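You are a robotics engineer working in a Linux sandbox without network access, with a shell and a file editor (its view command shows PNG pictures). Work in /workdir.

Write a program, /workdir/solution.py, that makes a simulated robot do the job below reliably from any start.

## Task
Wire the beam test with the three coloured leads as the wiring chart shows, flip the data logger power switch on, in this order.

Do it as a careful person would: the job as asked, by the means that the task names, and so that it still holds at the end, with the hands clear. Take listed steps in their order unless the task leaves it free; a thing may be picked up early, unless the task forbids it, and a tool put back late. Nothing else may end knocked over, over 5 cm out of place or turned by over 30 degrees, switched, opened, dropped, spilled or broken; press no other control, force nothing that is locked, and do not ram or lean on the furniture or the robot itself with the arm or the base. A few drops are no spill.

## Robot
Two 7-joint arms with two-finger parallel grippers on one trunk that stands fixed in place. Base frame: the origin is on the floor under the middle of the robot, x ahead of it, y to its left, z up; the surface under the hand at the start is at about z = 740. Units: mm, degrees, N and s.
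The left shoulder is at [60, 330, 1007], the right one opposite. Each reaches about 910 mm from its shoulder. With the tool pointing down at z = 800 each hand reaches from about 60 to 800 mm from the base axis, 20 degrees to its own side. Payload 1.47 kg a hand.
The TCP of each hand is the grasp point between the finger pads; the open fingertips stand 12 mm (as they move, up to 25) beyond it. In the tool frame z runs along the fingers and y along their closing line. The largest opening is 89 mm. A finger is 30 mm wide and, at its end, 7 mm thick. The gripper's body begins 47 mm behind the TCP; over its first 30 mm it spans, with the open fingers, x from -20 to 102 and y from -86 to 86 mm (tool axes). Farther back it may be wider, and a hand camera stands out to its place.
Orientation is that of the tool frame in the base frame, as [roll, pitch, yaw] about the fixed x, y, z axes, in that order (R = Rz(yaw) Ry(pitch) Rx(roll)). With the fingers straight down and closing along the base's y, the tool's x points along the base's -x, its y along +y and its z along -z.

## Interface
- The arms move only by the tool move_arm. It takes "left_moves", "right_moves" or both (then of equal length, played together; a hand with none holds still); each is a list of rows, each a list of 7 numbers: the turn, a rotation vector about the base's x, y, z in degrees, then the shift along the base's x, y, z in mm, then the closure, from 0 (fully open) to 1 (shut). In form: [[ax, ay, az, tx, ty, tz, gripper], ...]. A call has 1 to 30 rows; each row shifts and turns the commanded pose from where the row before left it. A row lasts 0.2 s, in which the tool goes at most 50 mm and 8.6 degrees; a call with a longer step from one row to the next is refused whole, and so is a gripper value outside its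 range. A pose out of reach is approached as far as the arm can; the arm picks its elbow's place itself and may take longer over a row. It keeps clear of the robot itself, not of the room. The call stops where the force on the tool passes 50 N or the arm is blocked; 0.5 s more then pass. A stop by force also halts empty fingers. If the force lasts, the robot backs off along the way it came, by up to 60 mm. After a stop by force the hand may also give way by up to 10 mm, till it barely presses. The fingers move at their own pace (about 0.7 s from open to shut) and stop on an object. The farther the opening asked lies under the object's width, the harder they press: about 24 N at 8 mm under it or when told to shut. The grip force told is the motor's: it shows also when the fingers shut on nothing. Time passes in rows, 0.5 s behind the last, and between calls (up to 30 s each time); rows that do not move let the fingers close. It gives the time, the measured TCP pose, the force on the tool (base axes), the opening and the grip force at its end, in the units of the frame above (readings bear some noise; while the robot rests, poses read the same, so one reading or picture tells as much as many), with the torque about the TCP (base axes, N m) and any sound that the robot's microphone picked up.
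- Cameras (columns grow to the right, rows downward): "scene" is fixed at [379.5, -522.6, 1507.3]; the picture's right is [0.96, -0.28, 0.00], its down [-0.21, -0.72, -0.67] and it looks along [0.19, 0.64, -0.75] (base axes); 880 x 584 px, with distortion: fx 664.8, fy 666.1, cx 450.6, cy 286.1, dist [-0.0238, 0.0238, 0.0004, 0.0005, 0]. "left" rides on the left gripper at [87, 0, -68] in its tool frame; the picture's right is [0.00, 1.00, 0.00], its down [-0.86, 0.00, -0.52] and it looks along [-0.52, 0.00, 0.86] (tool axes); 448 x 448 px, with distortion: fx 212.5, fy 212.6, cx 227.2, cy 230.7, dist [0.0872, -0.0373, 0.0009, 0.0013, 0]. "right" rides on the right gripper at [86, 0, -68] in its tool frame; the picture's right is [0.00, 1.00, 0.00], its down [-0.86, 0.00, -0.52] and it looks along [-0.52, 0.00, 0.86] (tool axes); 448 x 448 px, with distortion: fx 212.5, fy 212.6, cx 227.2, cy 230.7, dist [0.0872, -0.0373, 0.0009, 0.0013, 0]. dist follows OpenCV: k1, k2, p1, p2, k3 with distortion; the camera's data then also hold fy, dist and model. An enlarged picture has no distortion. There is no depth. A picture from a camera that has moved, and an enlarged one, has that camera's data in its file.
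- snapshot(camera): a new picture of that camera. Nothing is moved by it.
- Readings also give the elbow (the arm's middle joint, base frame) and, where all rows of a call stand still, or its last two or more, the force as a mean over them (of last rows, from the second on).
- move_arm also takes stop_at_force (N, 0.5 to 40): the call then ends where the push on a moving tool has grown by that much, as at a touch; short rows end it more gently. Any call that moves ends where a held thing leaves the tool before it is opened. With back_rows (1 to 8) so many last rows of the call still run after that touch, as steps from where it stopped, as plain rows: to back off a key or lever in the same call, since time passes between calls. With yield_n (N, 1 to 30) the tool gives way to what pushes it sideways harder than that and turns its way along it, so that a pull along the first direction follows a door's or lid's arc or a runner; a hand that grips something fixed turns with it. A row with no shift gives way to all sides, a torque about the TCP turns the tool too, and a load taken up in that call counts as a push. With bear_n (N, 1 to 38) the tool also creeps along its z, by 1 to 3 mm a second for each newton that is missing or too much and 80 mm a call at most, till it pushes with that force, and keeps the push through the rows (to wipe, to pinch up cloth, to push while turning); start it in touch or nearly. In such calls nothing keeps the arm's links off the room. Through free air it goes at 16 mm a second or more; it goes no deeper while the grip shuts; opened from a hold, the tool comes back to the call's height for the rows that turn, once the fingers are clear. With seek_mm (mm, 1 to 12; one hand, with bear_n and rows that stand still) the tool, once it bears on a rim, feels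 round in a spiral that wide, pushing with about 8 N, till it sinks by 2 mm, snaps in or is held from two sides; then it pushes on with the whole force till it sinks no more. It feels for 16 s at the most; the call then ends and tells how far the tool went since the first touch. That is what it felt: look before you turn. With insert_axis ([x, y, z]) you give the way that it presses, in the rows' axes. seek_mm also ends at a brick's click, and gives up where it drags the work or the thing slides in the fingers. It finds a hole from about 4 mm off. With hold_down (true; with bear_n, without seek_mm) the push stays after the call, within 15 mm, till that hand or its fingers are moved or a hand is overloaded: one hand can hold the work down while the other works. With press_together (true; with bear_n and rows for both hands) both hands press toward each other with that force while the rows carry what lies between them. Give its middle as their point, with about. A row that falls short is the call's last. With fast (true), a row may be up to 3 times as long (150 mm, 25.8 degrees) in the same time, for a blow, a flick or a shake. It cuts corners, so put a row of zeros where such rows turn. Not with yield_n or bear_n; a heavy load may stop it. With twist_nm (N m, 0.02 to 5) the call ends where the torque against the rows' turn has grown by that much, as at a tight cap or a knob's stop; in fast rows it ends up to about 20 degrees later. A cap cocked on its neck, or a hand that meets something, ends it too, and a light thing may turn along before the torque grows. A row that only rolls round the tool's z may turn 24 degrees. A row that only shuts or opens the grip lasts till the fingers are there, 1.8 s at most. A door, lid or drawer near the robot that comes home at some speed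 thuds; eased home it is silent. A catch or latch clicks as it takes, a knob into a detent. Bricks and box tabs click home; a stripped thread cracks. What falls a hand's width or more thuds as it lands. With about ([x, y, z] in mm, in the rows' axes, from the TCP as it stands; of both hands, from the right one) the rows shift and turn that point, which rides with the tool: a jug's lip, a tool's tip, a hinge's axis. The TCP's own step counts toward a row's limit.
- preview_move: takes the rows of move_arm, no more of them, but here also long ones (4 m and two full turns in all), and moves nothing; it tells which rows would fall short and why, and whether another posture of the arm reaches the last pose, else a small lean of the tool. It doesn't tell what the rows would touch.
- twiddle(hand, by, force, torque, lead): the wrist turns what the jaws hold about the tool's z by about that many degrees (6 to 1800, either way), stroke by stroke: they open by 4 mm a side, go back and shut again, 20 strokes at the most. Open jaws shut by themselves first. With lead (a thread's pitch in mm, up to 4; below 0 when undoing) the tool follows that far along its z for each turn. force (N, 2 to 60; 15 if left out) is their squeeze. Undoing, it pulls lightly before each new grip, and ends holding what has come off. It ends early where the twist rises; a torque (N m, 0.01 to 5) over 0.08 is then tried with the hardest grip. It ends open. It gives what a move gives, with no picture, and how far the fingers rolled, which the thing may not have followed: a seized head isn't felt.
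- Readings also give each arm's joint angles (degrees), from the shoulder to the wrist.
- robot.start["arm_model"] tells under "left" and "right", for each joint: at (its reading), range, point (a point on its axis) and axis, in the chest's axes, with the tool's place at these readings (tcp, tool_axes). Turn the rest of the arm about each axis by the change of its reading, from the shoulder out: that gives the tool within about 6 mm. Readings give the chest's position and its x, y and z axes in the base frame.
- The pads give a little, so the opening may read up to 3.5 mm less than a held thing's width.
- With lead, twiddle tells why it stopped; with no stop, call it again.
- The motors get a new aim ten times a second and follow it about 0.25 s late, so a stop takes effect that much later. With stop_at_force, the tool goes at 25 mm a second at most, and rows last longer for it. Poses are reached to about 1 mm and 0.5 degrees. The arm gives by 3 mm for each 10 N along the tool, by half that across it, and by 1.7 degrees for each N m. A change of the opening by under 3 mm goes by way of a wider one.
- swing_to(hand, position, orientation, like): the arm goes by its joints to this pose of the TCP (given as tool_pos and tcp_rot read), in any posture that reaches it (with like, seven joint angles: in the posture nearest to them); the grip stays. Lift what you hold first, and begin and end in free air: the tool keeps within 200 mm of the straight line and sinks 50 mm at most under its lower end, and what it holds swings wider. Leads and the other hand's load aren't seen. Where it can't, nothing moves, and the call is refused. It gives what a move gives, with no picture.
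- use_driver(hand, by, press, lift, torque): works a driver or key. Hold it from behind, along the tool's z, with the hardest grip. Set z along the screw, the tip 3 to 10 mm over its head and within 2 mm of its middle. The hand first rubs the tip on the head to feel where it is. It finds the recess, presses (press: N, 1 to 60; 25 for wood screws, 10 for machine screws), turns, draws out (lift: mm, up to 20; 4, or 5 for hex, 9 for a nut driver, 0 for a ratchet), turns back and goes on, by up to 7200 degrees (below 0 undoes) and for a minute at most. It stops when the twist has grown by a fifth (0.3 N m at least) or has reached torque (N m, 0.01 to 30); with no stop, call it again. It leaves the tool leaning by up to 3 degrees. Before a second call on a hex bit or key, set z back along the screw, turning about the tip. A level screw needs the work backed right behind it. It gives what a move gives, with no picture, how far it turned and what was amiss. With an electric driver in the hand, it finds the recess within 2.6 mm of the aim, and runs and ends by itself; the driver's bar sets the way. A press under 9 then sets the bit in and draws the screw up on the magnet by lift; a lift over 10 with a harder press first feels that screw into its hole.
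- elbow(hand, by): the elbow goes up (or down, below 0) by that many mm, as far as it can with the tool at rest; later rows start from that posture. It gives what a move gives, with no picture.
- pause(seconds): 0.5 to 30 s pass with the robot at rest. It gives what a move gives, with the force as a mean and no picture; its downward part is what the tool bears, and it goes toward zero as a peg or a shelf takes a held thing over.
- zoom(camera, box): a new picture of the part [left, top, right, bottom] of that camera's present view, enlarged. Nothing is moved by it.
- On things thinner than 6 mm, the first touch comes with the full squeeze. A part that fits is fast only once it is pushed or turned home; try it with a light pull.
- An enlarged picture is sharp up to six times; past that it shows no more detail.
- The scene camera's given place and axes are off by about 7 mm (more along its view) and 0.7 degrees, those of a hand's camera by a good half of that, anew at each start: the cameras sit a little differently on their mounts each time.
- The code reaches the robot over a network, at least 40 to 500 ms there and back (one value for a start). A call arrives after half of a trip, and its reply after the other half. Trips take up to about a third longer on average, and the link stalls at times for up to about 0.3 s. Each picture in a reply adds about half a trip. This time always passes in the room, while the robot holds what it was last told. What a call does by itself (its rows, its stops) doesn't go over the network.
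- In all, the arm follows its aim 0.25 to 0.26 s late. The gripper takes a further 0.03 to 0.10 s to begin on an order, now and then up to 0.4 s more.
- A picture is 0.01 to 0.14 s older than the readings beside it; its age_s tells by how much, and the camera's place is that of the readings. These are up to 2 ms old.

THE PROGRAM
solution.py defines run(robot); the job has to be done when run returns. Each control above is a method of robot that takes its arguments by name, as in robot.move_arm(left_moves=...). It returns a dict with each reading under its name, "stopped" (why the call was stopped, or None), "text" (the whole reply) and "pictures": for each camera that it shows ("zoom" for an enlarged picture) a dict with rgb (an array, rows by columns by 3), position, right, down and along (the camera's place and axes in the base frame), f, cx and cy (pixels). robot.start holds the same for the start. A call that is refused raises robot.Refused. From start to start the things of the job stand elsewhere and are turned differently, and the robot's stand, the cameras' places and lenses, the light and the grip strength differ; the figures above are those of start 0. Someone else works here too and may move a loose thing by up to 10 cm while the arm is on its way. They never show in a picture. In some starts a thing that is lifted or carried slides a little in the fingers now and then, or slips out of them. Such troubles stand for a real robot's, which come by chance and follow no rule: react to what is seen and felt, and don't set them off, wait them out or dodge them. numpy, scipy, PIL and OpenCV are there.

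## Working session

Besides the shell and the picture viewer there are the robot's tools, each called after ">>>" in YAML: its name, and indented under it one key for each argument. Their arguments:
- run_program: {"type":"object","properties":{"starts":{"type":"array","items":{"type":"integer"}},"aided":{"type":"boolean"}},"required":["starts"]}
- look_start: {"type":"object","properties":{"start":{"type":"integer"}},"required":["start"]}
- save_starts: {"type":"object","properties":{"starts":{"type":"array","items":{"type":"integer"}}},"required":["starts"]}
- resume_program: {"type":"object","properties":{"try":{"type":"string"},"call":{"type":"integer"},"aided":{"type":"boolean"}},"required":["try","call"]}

Start 0 reads:
time_s: 0.0
left_tool_pos: [415.3, 204.1, 1053.0]
left_tcp_rot: [180.0, 0.0, 180.0]
left_ft_force: [-0.1, 0.7, 0.2]
left_moment: [0.01, 0.0, 0.0]
left_gripper_width: 88.8
left_finger_force: 0.1
left_joint angles: [38.0, -20.7, -15.5, 122.6, -5.6, 77.5, -155.3]
left_elbow: [22.9, 376.0, 1296.8]
right_tool_pos: [362.4, -148.2, 1102.7]
right_tcp_rot: [-180.0, 0.0, 180.0]
right_ft_force: [0.3, 0.2, -0.6]
right_moment: [-0.01, 0.02, -0.02]
right_gripper_width: 88.8
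right_finger_force: 0.0
right_joint angles: [57.4, -25.8, -20.0, 117.7, -8.5, 86.8, -140.2]
right_elbow: [33.0, -412.8, 1291.2]
chest position: [-0.0, -0.1, 1007.0]
chest axes: [[1.0, 0.0, 0.0], [0.0, 1.0, 0.0], [0.0, 0.0, 1.0]]
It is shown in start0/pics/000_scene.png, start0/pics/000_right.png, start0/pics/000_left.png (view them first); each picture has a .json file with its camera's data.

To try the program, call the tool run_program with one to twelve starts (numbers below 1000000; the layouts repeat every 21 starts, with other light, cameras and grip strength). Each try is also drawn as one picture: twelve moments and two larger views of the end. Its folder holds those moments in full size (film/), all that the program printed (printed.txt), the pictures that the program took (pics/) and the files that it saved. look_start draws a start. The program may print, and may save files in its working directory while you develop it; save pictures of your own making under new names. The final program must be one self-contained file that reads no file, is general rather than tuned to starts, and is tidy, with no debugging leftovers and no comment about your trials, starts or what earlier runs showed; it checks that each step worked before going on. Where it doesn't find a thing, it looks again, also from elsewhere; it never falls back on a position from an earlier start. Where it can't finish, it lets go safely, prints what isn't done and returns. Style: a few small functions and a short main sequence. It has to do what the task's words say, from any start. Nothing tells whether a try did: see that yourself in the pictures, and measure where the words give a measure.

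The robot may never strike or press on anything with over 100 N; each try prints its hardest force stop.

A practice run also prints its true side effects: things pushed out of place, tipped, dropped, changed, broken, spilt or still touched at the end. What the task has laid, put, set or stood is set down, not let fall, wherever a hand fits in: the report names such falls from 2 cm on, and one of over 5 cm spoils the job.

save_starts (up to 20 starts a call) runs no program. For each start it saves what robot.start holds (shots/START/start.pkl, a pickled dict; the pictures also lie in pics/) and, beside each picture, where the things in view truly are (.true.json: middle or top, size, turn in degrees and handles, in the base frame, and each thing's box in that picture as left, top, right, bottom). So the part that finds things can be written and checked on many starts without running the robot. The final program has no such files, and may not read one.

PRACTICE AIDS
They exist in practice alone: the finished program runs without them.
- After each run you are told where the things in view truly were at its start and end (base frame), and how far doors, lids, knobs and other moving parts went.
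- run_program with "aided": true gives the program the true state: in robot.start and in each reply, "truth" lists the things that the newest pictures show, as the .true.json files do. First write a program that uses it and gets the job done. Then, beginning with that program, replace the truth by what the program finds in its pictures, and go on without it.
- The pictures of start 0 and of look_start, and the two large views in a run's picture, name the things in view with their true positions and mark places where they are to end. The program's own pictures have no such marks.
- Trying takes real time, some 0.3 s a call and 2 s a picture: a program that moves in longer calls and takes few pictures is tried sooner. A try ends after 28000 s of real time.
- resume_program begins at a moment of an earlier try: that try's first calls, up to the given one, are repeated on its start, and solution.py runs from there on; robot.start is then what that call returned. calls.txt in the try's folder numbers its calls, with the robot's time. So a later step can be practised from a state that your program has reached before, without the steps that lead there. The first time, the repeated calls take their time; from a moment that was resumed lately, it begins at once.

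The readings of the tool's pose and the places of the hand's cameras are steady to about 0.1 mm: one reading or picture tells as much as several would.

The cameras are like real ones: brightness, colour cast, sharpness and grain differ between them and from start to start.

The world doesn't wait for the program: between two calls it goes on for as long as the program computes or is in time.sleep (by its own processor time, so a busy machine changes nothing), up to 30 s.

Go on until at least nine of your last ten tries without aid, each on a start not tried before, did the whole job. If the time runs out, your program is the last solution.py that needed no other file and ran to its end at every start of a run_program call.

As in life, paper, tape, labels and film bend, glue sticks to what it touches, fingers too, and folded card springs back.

```bash
cd /workdir; ls -laR . | head -50; cat start0/pics/*.json; nproc; python3 -V
```

```text
.:
total 16
drwxr-xr-x  4 agent agent 4096 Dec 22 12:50 .
drwxr-xr-x 22 root  root  4096 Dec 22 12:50 ..
drwxr-xr-x  2 agent agent 4096 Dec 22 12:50 pics
drwxr-xr-x  3 agent agent 4096 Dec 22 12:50 start0

./pics:
total 8
drwxr-xr-x 2 agent agent 4096 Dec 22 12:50 .
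drwxr-xr-x 4 agent agent 4096 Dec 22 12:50 ..

./start0:
total 12
drwxr-xr-x 3 agent agent 4096 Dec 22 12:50 .
drwxr-xr-x 4 agent agent 4096 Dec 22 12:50 ..
drwxr-xr-x 2 agent agent 4096 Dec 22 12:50 pics

./start0/pics:
total 1192
drwxr-xr-x 2 agent agent   4096 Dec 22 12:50 .
drwxr-xr-x 3 agent agent   4096 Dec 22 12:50 ..
-rw-r--r-- 1 agent agent    268 Jan  1  1970 000_left.json
-rw-r--r-- 1 agent agent 274420 Jan  1  1970 000_left.png
-rw-r--r-- 1 agent agent    273 Jan  1  1970 000_right.json
-rw-r--r-- 1 agent agent 252421 Jan  1  1970 000_right.png
-rw-r--r-- 1 agent agent    272 Jan  1  1970 000_scene.json
-rw-r--r-- 1 agent agent 671262 Jan  1  1970 000_scene.png
{"position": [328.8, 204.6, 1121.4], "right": [0.0001, 1.0, 0.001], "down": [0.8562, -0.0006, 0.5167], "along": [0.5167, 0.0007, -0.8562], "f": 212.5, "cx": 227.2, "cy": 230.7, "fy": 212.6, "dist": [0.0872, -0.0373, 0.0009, 0.0013, 0], "model": "radial", "age_s": 0.1}{"position": [276.4, -149.0, 1170.5], "right": [-0.0001, 1.0, 0.0009], "down": [0.8562, -0.0004, 0.5167], "along": [0.5167, 0.0008, -0.8562], "f": 212.5, "cx": 227.2, "cy": 230.7, "fy": 212.6, "dist": [0.0872, -0.0373, 0.0009, 0.0013, 0], "model": "radial", "age_s": 0.108}{"position": [379.5, -522.6, 1507.3], "right": [0.9596, -0.2812, 0.0], "down": [-0.21, -0.7166, -0.6651], "along": [0.187, 0.6383, -0.7467], "f": 664.8, "cx": 450.6, "cy": 286.1, "fy": 666.1, "dist": [-0.0238, 0.0238, 0.0004, 0.0005, 0], "model": "radial", "age_s": 0.089}2
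Python 3.13.15
```

View /workdir/start0/pics/000_scene.png

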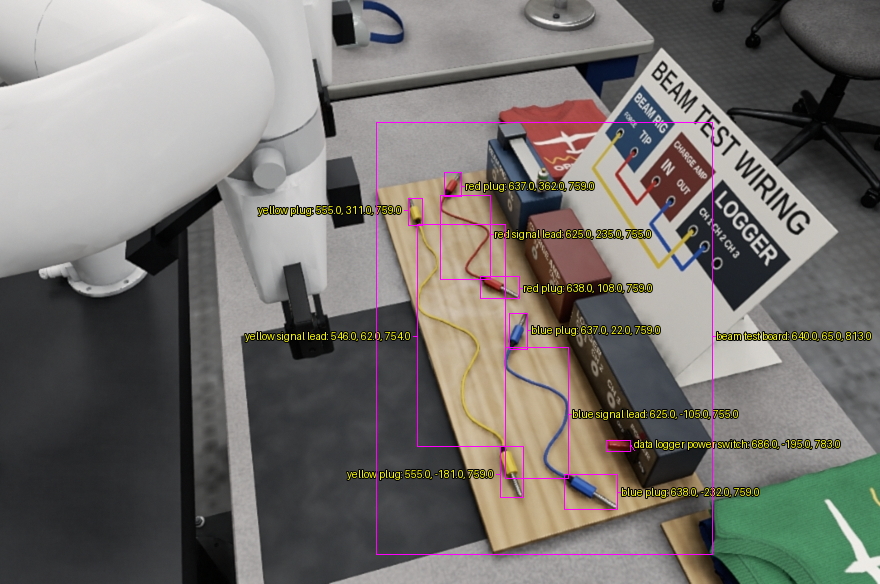

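View /workdir/start0/pics/000_right.png

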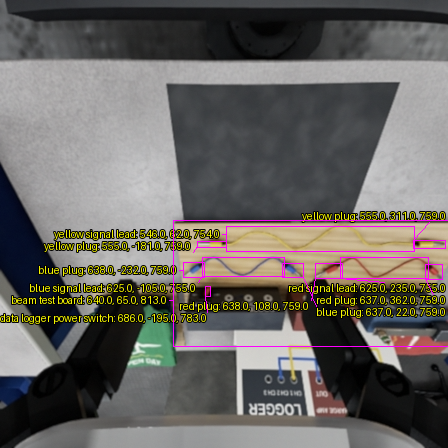

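View /workdir/start0/pics/000_left.png

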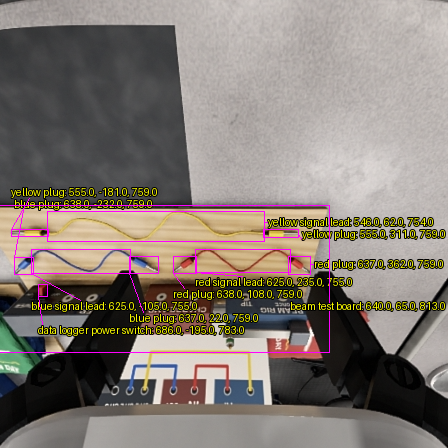

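>>> save_starts:
  starts: [0,1,2,3,4,5,6,7,8,9,10,11,12,13,14,15,16,17,18,19]

```text
shots/0: start.pkl, pics/000_scene.true.json, pics/000_right.true.json, pics/000_left.true.json
shots/1: start.pkl, pics/000_scene.true.json, pics/000_right.true.json, pics/000_left.true.json
shots/2: start.pkl, pics/000_scene.true.json, pics/000_right.true.json, pics/000_left.true.json
shots/3: start.pkl, pics/000_scene.true.json, pics/000_right.true.json, pics/000_left.true.json
shots/4: start.pkl, pics/000_scene.true.json, pics/000_right.true.json, pics/000_left.true.json
shots/5: start.pkl, pics/000_scene.true.json, pics/000_right.true.json, pics/000_left.true.json
shots/6: start.pkl, pics/000_scene.true.json, pics/000_right.true.json, pics/000_left.true.json
shots/7: start.pkl, pics/000_scene.true.json, pics/000_right.true.json, pics/000_left.true.json
shots/8: start.pkl, pics/000_scene.true.json, pics/000_right.true.json, pics/000_left.true.json
shots/9: start.pkl, pics/000_scene.true.json, pics/000_right.true.json, pics/000_left.true.json
shots/10: start.pkl, pics/000_scene.true.json, pics/000_right.true.json, pics/000_left.true.json
shots/11: start.pkl, pics/000_scene.true.json, pics/000_right.true.json, pics/000_left.true.json
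shots/12: start.pkl, pics/000_scene.true.json, pics/000_right.true.json, pics/000_left.true.json
shots/13: start.pkl, pics/000_scene.true.json, pics/000_right.true.json, pics/000_left.true.json
shots/14: start.pkl, pics/000_scene.true.json, pics/000_right.true.json, pics/000_left.true.json
shots/15: start.pkl, pics/000_scene.true.json, pics/000_right.true.json, pics/000_left.true.json
shots/16: start.pkl, pics/000_scene.true.json, pics/000_right.true.json, pics/000_left.true.json
shots/17: start.pkl, pics/000_scene.true.json, pics/000_right.true.json, pics/000_left.true.json
shots/18: start.pkl, pics/000_scene.true.json, pics/000_right.true.json, pics/000_left.true.json
shots/19: start.pkl, pics/000_scene.true.json, pics/000_right.true.json, pics/000_left.true.json
```

>>> save_starts:
  starts: [20,21,22,42]

```text
shots/20: start.pkl, pics/000_scene.true.json, pics/000_right.true.json, pics/000_left.true.json
shots/21: start.pkl, pics/000_scene.true.json, pics/000_right.true.json, pics/000_left.true.json
shots/22: start.pkl, pics/000_scene.true.json, pics/000_right.true.json, pics/000_left.true.json
shots/42: start.pkl, pics/000_scene.true.json, pics/000_right.true.json, pics/000_left.true.json
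```

```bash
cd /workdir; ls -R shots/0; cat shots/0/pics/000_scene.true.json; echo; python3 -c "
import pickle
d=pickle.load(open('shots/0/start.pkl','rb'))
for k,v in d.items():
    if k=='pictures':
        for c,p in v.items(): print(c,{a:(b if a!='rgb' else b.shape) for a,b in p.items()})
    else: print(k,repr(v))
"
python3 -c "
import cv2,numpy as np
for g in range(4):
    ims=[cv2.imread(f'shots/{s}/pics/000_scene.png') for s in ([*range(23),42])[g*6:g*6+6]]
    cv2.imwrite(f'/tmp/m{g}.png',np.vstack([np.hstack(ims[i:i+2]) for i in (0,2,4)]))
"; pip list 2>/dev/null; free -g
```

```text
shots/0:
pics
start.pkl

shots/0/pics:
000_left.json
000_left.png
000_left.true.json
000_right.json
000_right.png
000_right.true.json
000_scene.json
000_scene.png
000_scene.true.json
{"time_s": 0.0, "things": [{"name": "red signal lead", "centre": [625.0, 235.0, 755.0], "corners": [[618.0, 337.0, 759.0], [614.0, 334.0, 758.0], [614.0, 137.0, 759.0], [618.0, 133.0, 759.0]], "top_z": 759.0, "box": [440, 195, 490, 279]}, {"name": "red plug", "centre": [637.0, 362.0, 759.0], "size": [15.0, 15.0, 68.0], "yaw": -38.0, "tilt": 90, "foot_top_z": [750.0, 769.0], "box": [444, 172, 461, 196]}, {"name": "red plug", "centre": [638.0, 108.0, 759.0], "size": [15.0, 15.0, 68.0], "yaw": -142.0, "tilt": 90, "foot_top_z": [750.0, 769.0], "box": [480, 276, 519, 298]}, {"name": "blue signal lead", "centre": [625.0, -105.0, 755.0], "corners": [[618.0, -3.0, 759.0], [614.0, -6.0, 758.0], [614.0, -203.0, 759.0], [618.0, -207.0, 759.0]], "top_z": 759.0, "box": [505, 347, 568, 478]}, {"name": "blue plug", "centre": [637.0, 22.0, 759.0], "size": [15.0, 15.0, 68.0], "yaw": -38.0, "tilt": 90, "foot_top_z": [750.0, 769.0], "box": [509, 313, 527, 349]}, {"name": "blue plug", "centre": [638.0, -232.0, 759.0], "size":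 [15.0, 15.0, 68.0], "yaw": -142.0, "tilt": 90, "foot_top_z": [750.0, 769.0], "box": [564, 474, 617, 509]}, {"name": "yellow signal lead", "centre": [546.0, 62.0, 754.0], "corners": [[555.0, 279.0, 759.0], [555.0, 279.0, 759.0], [555.0, -149.0, 759.0], [555.0, -149.0, 759.0]], "top_z": 759.0, "box": [417, 224, 505, 446]}, {"name": "yellow plug", "centre": [555.0, 311.0, 759.0], "size": [15.0, 15.0, 68.0], "yaw": 0.0, "tilt": 90, "foot_top_z": [749.0, 769.0], "box": [408, 198, 422, 225]}, {"name": "yellow plug", "centre": [555.0, -181.0, 759.0], "size": [15.0, 15.0, 68.0], "yaw": 180.0, "tilt": 90, "foot_top_z": [749.0, 769.0], "box": [500, 446, 523, 497]}, {"name": "data logger power switch", "centre": [686.0, -195.0, 783.0], "handles": [[681.0, -193.0, 783.0]], "moves": "turns", "axis": [0.0, 0.0, 1.0], "pivot": [700.0, -201.0, 783.0], "now": -0.0, "shut_open": [0.0, 44.0], "box": [606, 440, 630, 451]}, {"name": "beam test board", "centre": [640.0, 65.0, 813.0], "size": [660.0, 270.0, 146.0], "yaw": -90.0, "tilt": 0, "foot_top_z": [740.0, 886.0], "box": [376, 122, 712, 554]}]}
stopped None
text 'time_s: 0.0\nleft_tool_pos: [415.3, 204.1, 1053.0]\nleft_tcp_rot: [180.0, 0.0, 180.0]\nleft_ft_force: [-0.1, 0.7, 0.2]\nleft_moment: [0.01, 0.0, 0.0]\nleft_gripper_width: 88.8\nleft_finger_force: 0.1\nleft_joint angles: [38.0, -20.7, -15.5, 122.6, -5.6, 77.5, -155.3]\nleft_elbow: [22.9, 376.0, 1296.8]\nright_tool_pos: [362.4, -148.2, 1102.7]\nright_tcp_rot: [-180.0, 0.0, 180.0]\nright_ft_force: [0.3, 0.2, -0.6]\nright_moment: [-0.01, 0.02, -0.02]\nright_gripper_width: 88.8\nright_finger_force: 0.0\nright_joint angles: [57.4, -25.8, -20.0, 117.7, -8.5, 86.8, -140.2]\nright_elbow: [33.0, -412.8, 1291.2]\nchest position: [-0.0, -0.1, 1007.0]\nchest axes: [[1.0, 0.0, 0.0], [0.0, 1.0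, 0.0], [0.0, 0.0, 1.0]]'
time_s 0.0
left_tool_pos [415.3, 204.1, 1053.0]
left_tcp_rot [180.0, 0.0, 180.0]
left_ft_force [-0.1, 0.7, 0.2]
left_moment [0.01, 0.0, 0.0]
left_gripper_width 88.8
left_finger_force 0.1
left_joint angles [38.0, -20.7, -15.5, 122.6, -5.6, 77.5, -155.3]
left_elbow [22.9, 376.0, 1296.8]
right_tool_pos [362.4, -148.2, 1102.7]
right_tcp_rot [-180.0, 0.0, 180.0]
right_ft_force [0.3, 0.2, -0.6]
right_moment [-0.01, 0.02, -0.02]
right_gripper_width 88.8
right_finger_force 0.0
right_joint angles [57.4, -25.8, -20.0, 117.7, -8.5, 86.8, -140.2]
right_elbow [33.0, -412.8, 1291.2]
chest position [-0.0, -0.1, 1007.0]
chest axes [[1.0, 0.0, 0.0], [0.0, 1.0, 0.0], [0.0, 0.0, 1.0]]
scene {'position': array([ 379.5, -522.6, 1507.3]), 'right': array([ 0.9596, -0.2812,  0.    ]), 'down': array([-0.21  , -0.7166, -0.6651]), 'along': array([ 0.187 ,  0.6383, -0.7467]), 'f': 664.8, 'cx': 450.6, 'cy': 286.1, 'fy': 666.1, 'dist': array([-0.0238,  0.0238,  0.0004,  0.0005,  0.    ]), 'model': 'radial', 'age_s': 0.089, 'rgb': (584, 880, 3)}
right {'position': array([ 276.4, -149. , 1170.5]), 'right': array([-1.e-04,  1.e+00,  9.e-04]), 'down': array([ 8.562e-01, -4.000e-04,  5.167e-01]), 'along': array([ 5.167e-01,  8.000e-04, -8.562e-01]), 'f': 212.5, 'cx': 227.2, 'cy': 230.7, 'fy': 212.6, 'dist': array([ 0.0872, -0.0373,  0.0009,  0.0013,  0.    ]), 'model': 'radial', 'age_s': 0.108, 'rgb': (448, 448, 3)}
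left {'position': array([ 328.8,  204.6, 1121.4]), 'right': array([1.e-04, 1.e+00, 1.e-03]), 'down': array([ 8.562e-01, -6.000e-04,  5.167e-01]), 'along': array([ 5.167e-01,  7.000e-04, -8.562e-01]), 'f': 212.5, 'cx': 227.2, 'cy': 230.7, 'fy': 212.6, 'dist': array([ 0.0872, -0.0373,  0.0009,  0.0013,  0.    ]), 'model': 'radial', 'age_s': 0.1, 'rgb': (448, 448, 3)}
arm_model {'left': {'at': [38.04, -20.73, -15.5, 122.61, -5.56, 77.47, -155.29], 'range': [[-175.0, 175.0], [-116.0, 118.0], [-175.0, 175.0], [-3.0, 181.0], [-175.0, 175.0], [-95.0, 178.0], [-175.0, 175.0]], 'point': [[60.0, 330.0, 0.0], [60.0, 330.0, 0.0], [-21.7, 393.9, 274.0], [24.2, 375.8, 291.9], [346.3, 235.9, 293.0], [346.3, 235.9, 293.0], [415.4, 204.1, 196.0]], 'axis': [[0.0, 0.0, -1.0], [0.6162, 0.7876, 0.0], [0.2787, -0.2181, -0.9353], [0.3969, 0.913, -0.0946], [-0.8869, 0.4081, 0.2168], [0.418, 0.9085, 0.0], [-0.0001, 0.0, 1.0]], 'slides': [False, False, False, False, False, False, False], 'tcp': [415.4, 204.1, 46.2], 'tool_axes': [[-1.0, 0.0, -0.0001], [0.0, 1.0, 0.0], [0.0001, 0.0, -1.0]]}, 'right': {'at': [57.38, -25.75, -19.96, 117.67, -8.55, 86.76, -140.25], 'range': [[-175.0, 175.0], [-116.0, 118.0], [-175.0, 175.0], [-3.0, 181.0], [-175.0, 175.0], [-95.0, 178.0], [-175.0, 175.0]], 'point': [[60.0, -330.0, 0.0], [60.0, -330.0, 0.0], [-8.6, -437.2, 263.9], [30.4, -409.5, 285.3], [304.0, -196.9, 342.5], [304.0, -196.9, 342.5], [362.4, -148.3, 245.5]], 'axis': [[0.0, 0.0, 1.0], [-0.8423, 0.539, 0.0], [-0.2342, -0.366, 0.9007], [-0.626, 0.7656, 0.1483], [0.7675, 0.6385, -0.0565], [-0.6395, 0.7688, 0.0], [0.0, 0.0, -1.0]], 'slides': [False, False, False, False, False, False, False], 'tcp': [362.4, -148.3, 95.7], 'tool_axes': [[-1.0, 0.0, 0.0], [0.0, 1.0, 0.0], [0.0, 0.0, -1.0]]}}
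               total        used        free      shared  buff/cache   available
Mem:               3           0           3           0           0           3
Swap:              0           0           0
```

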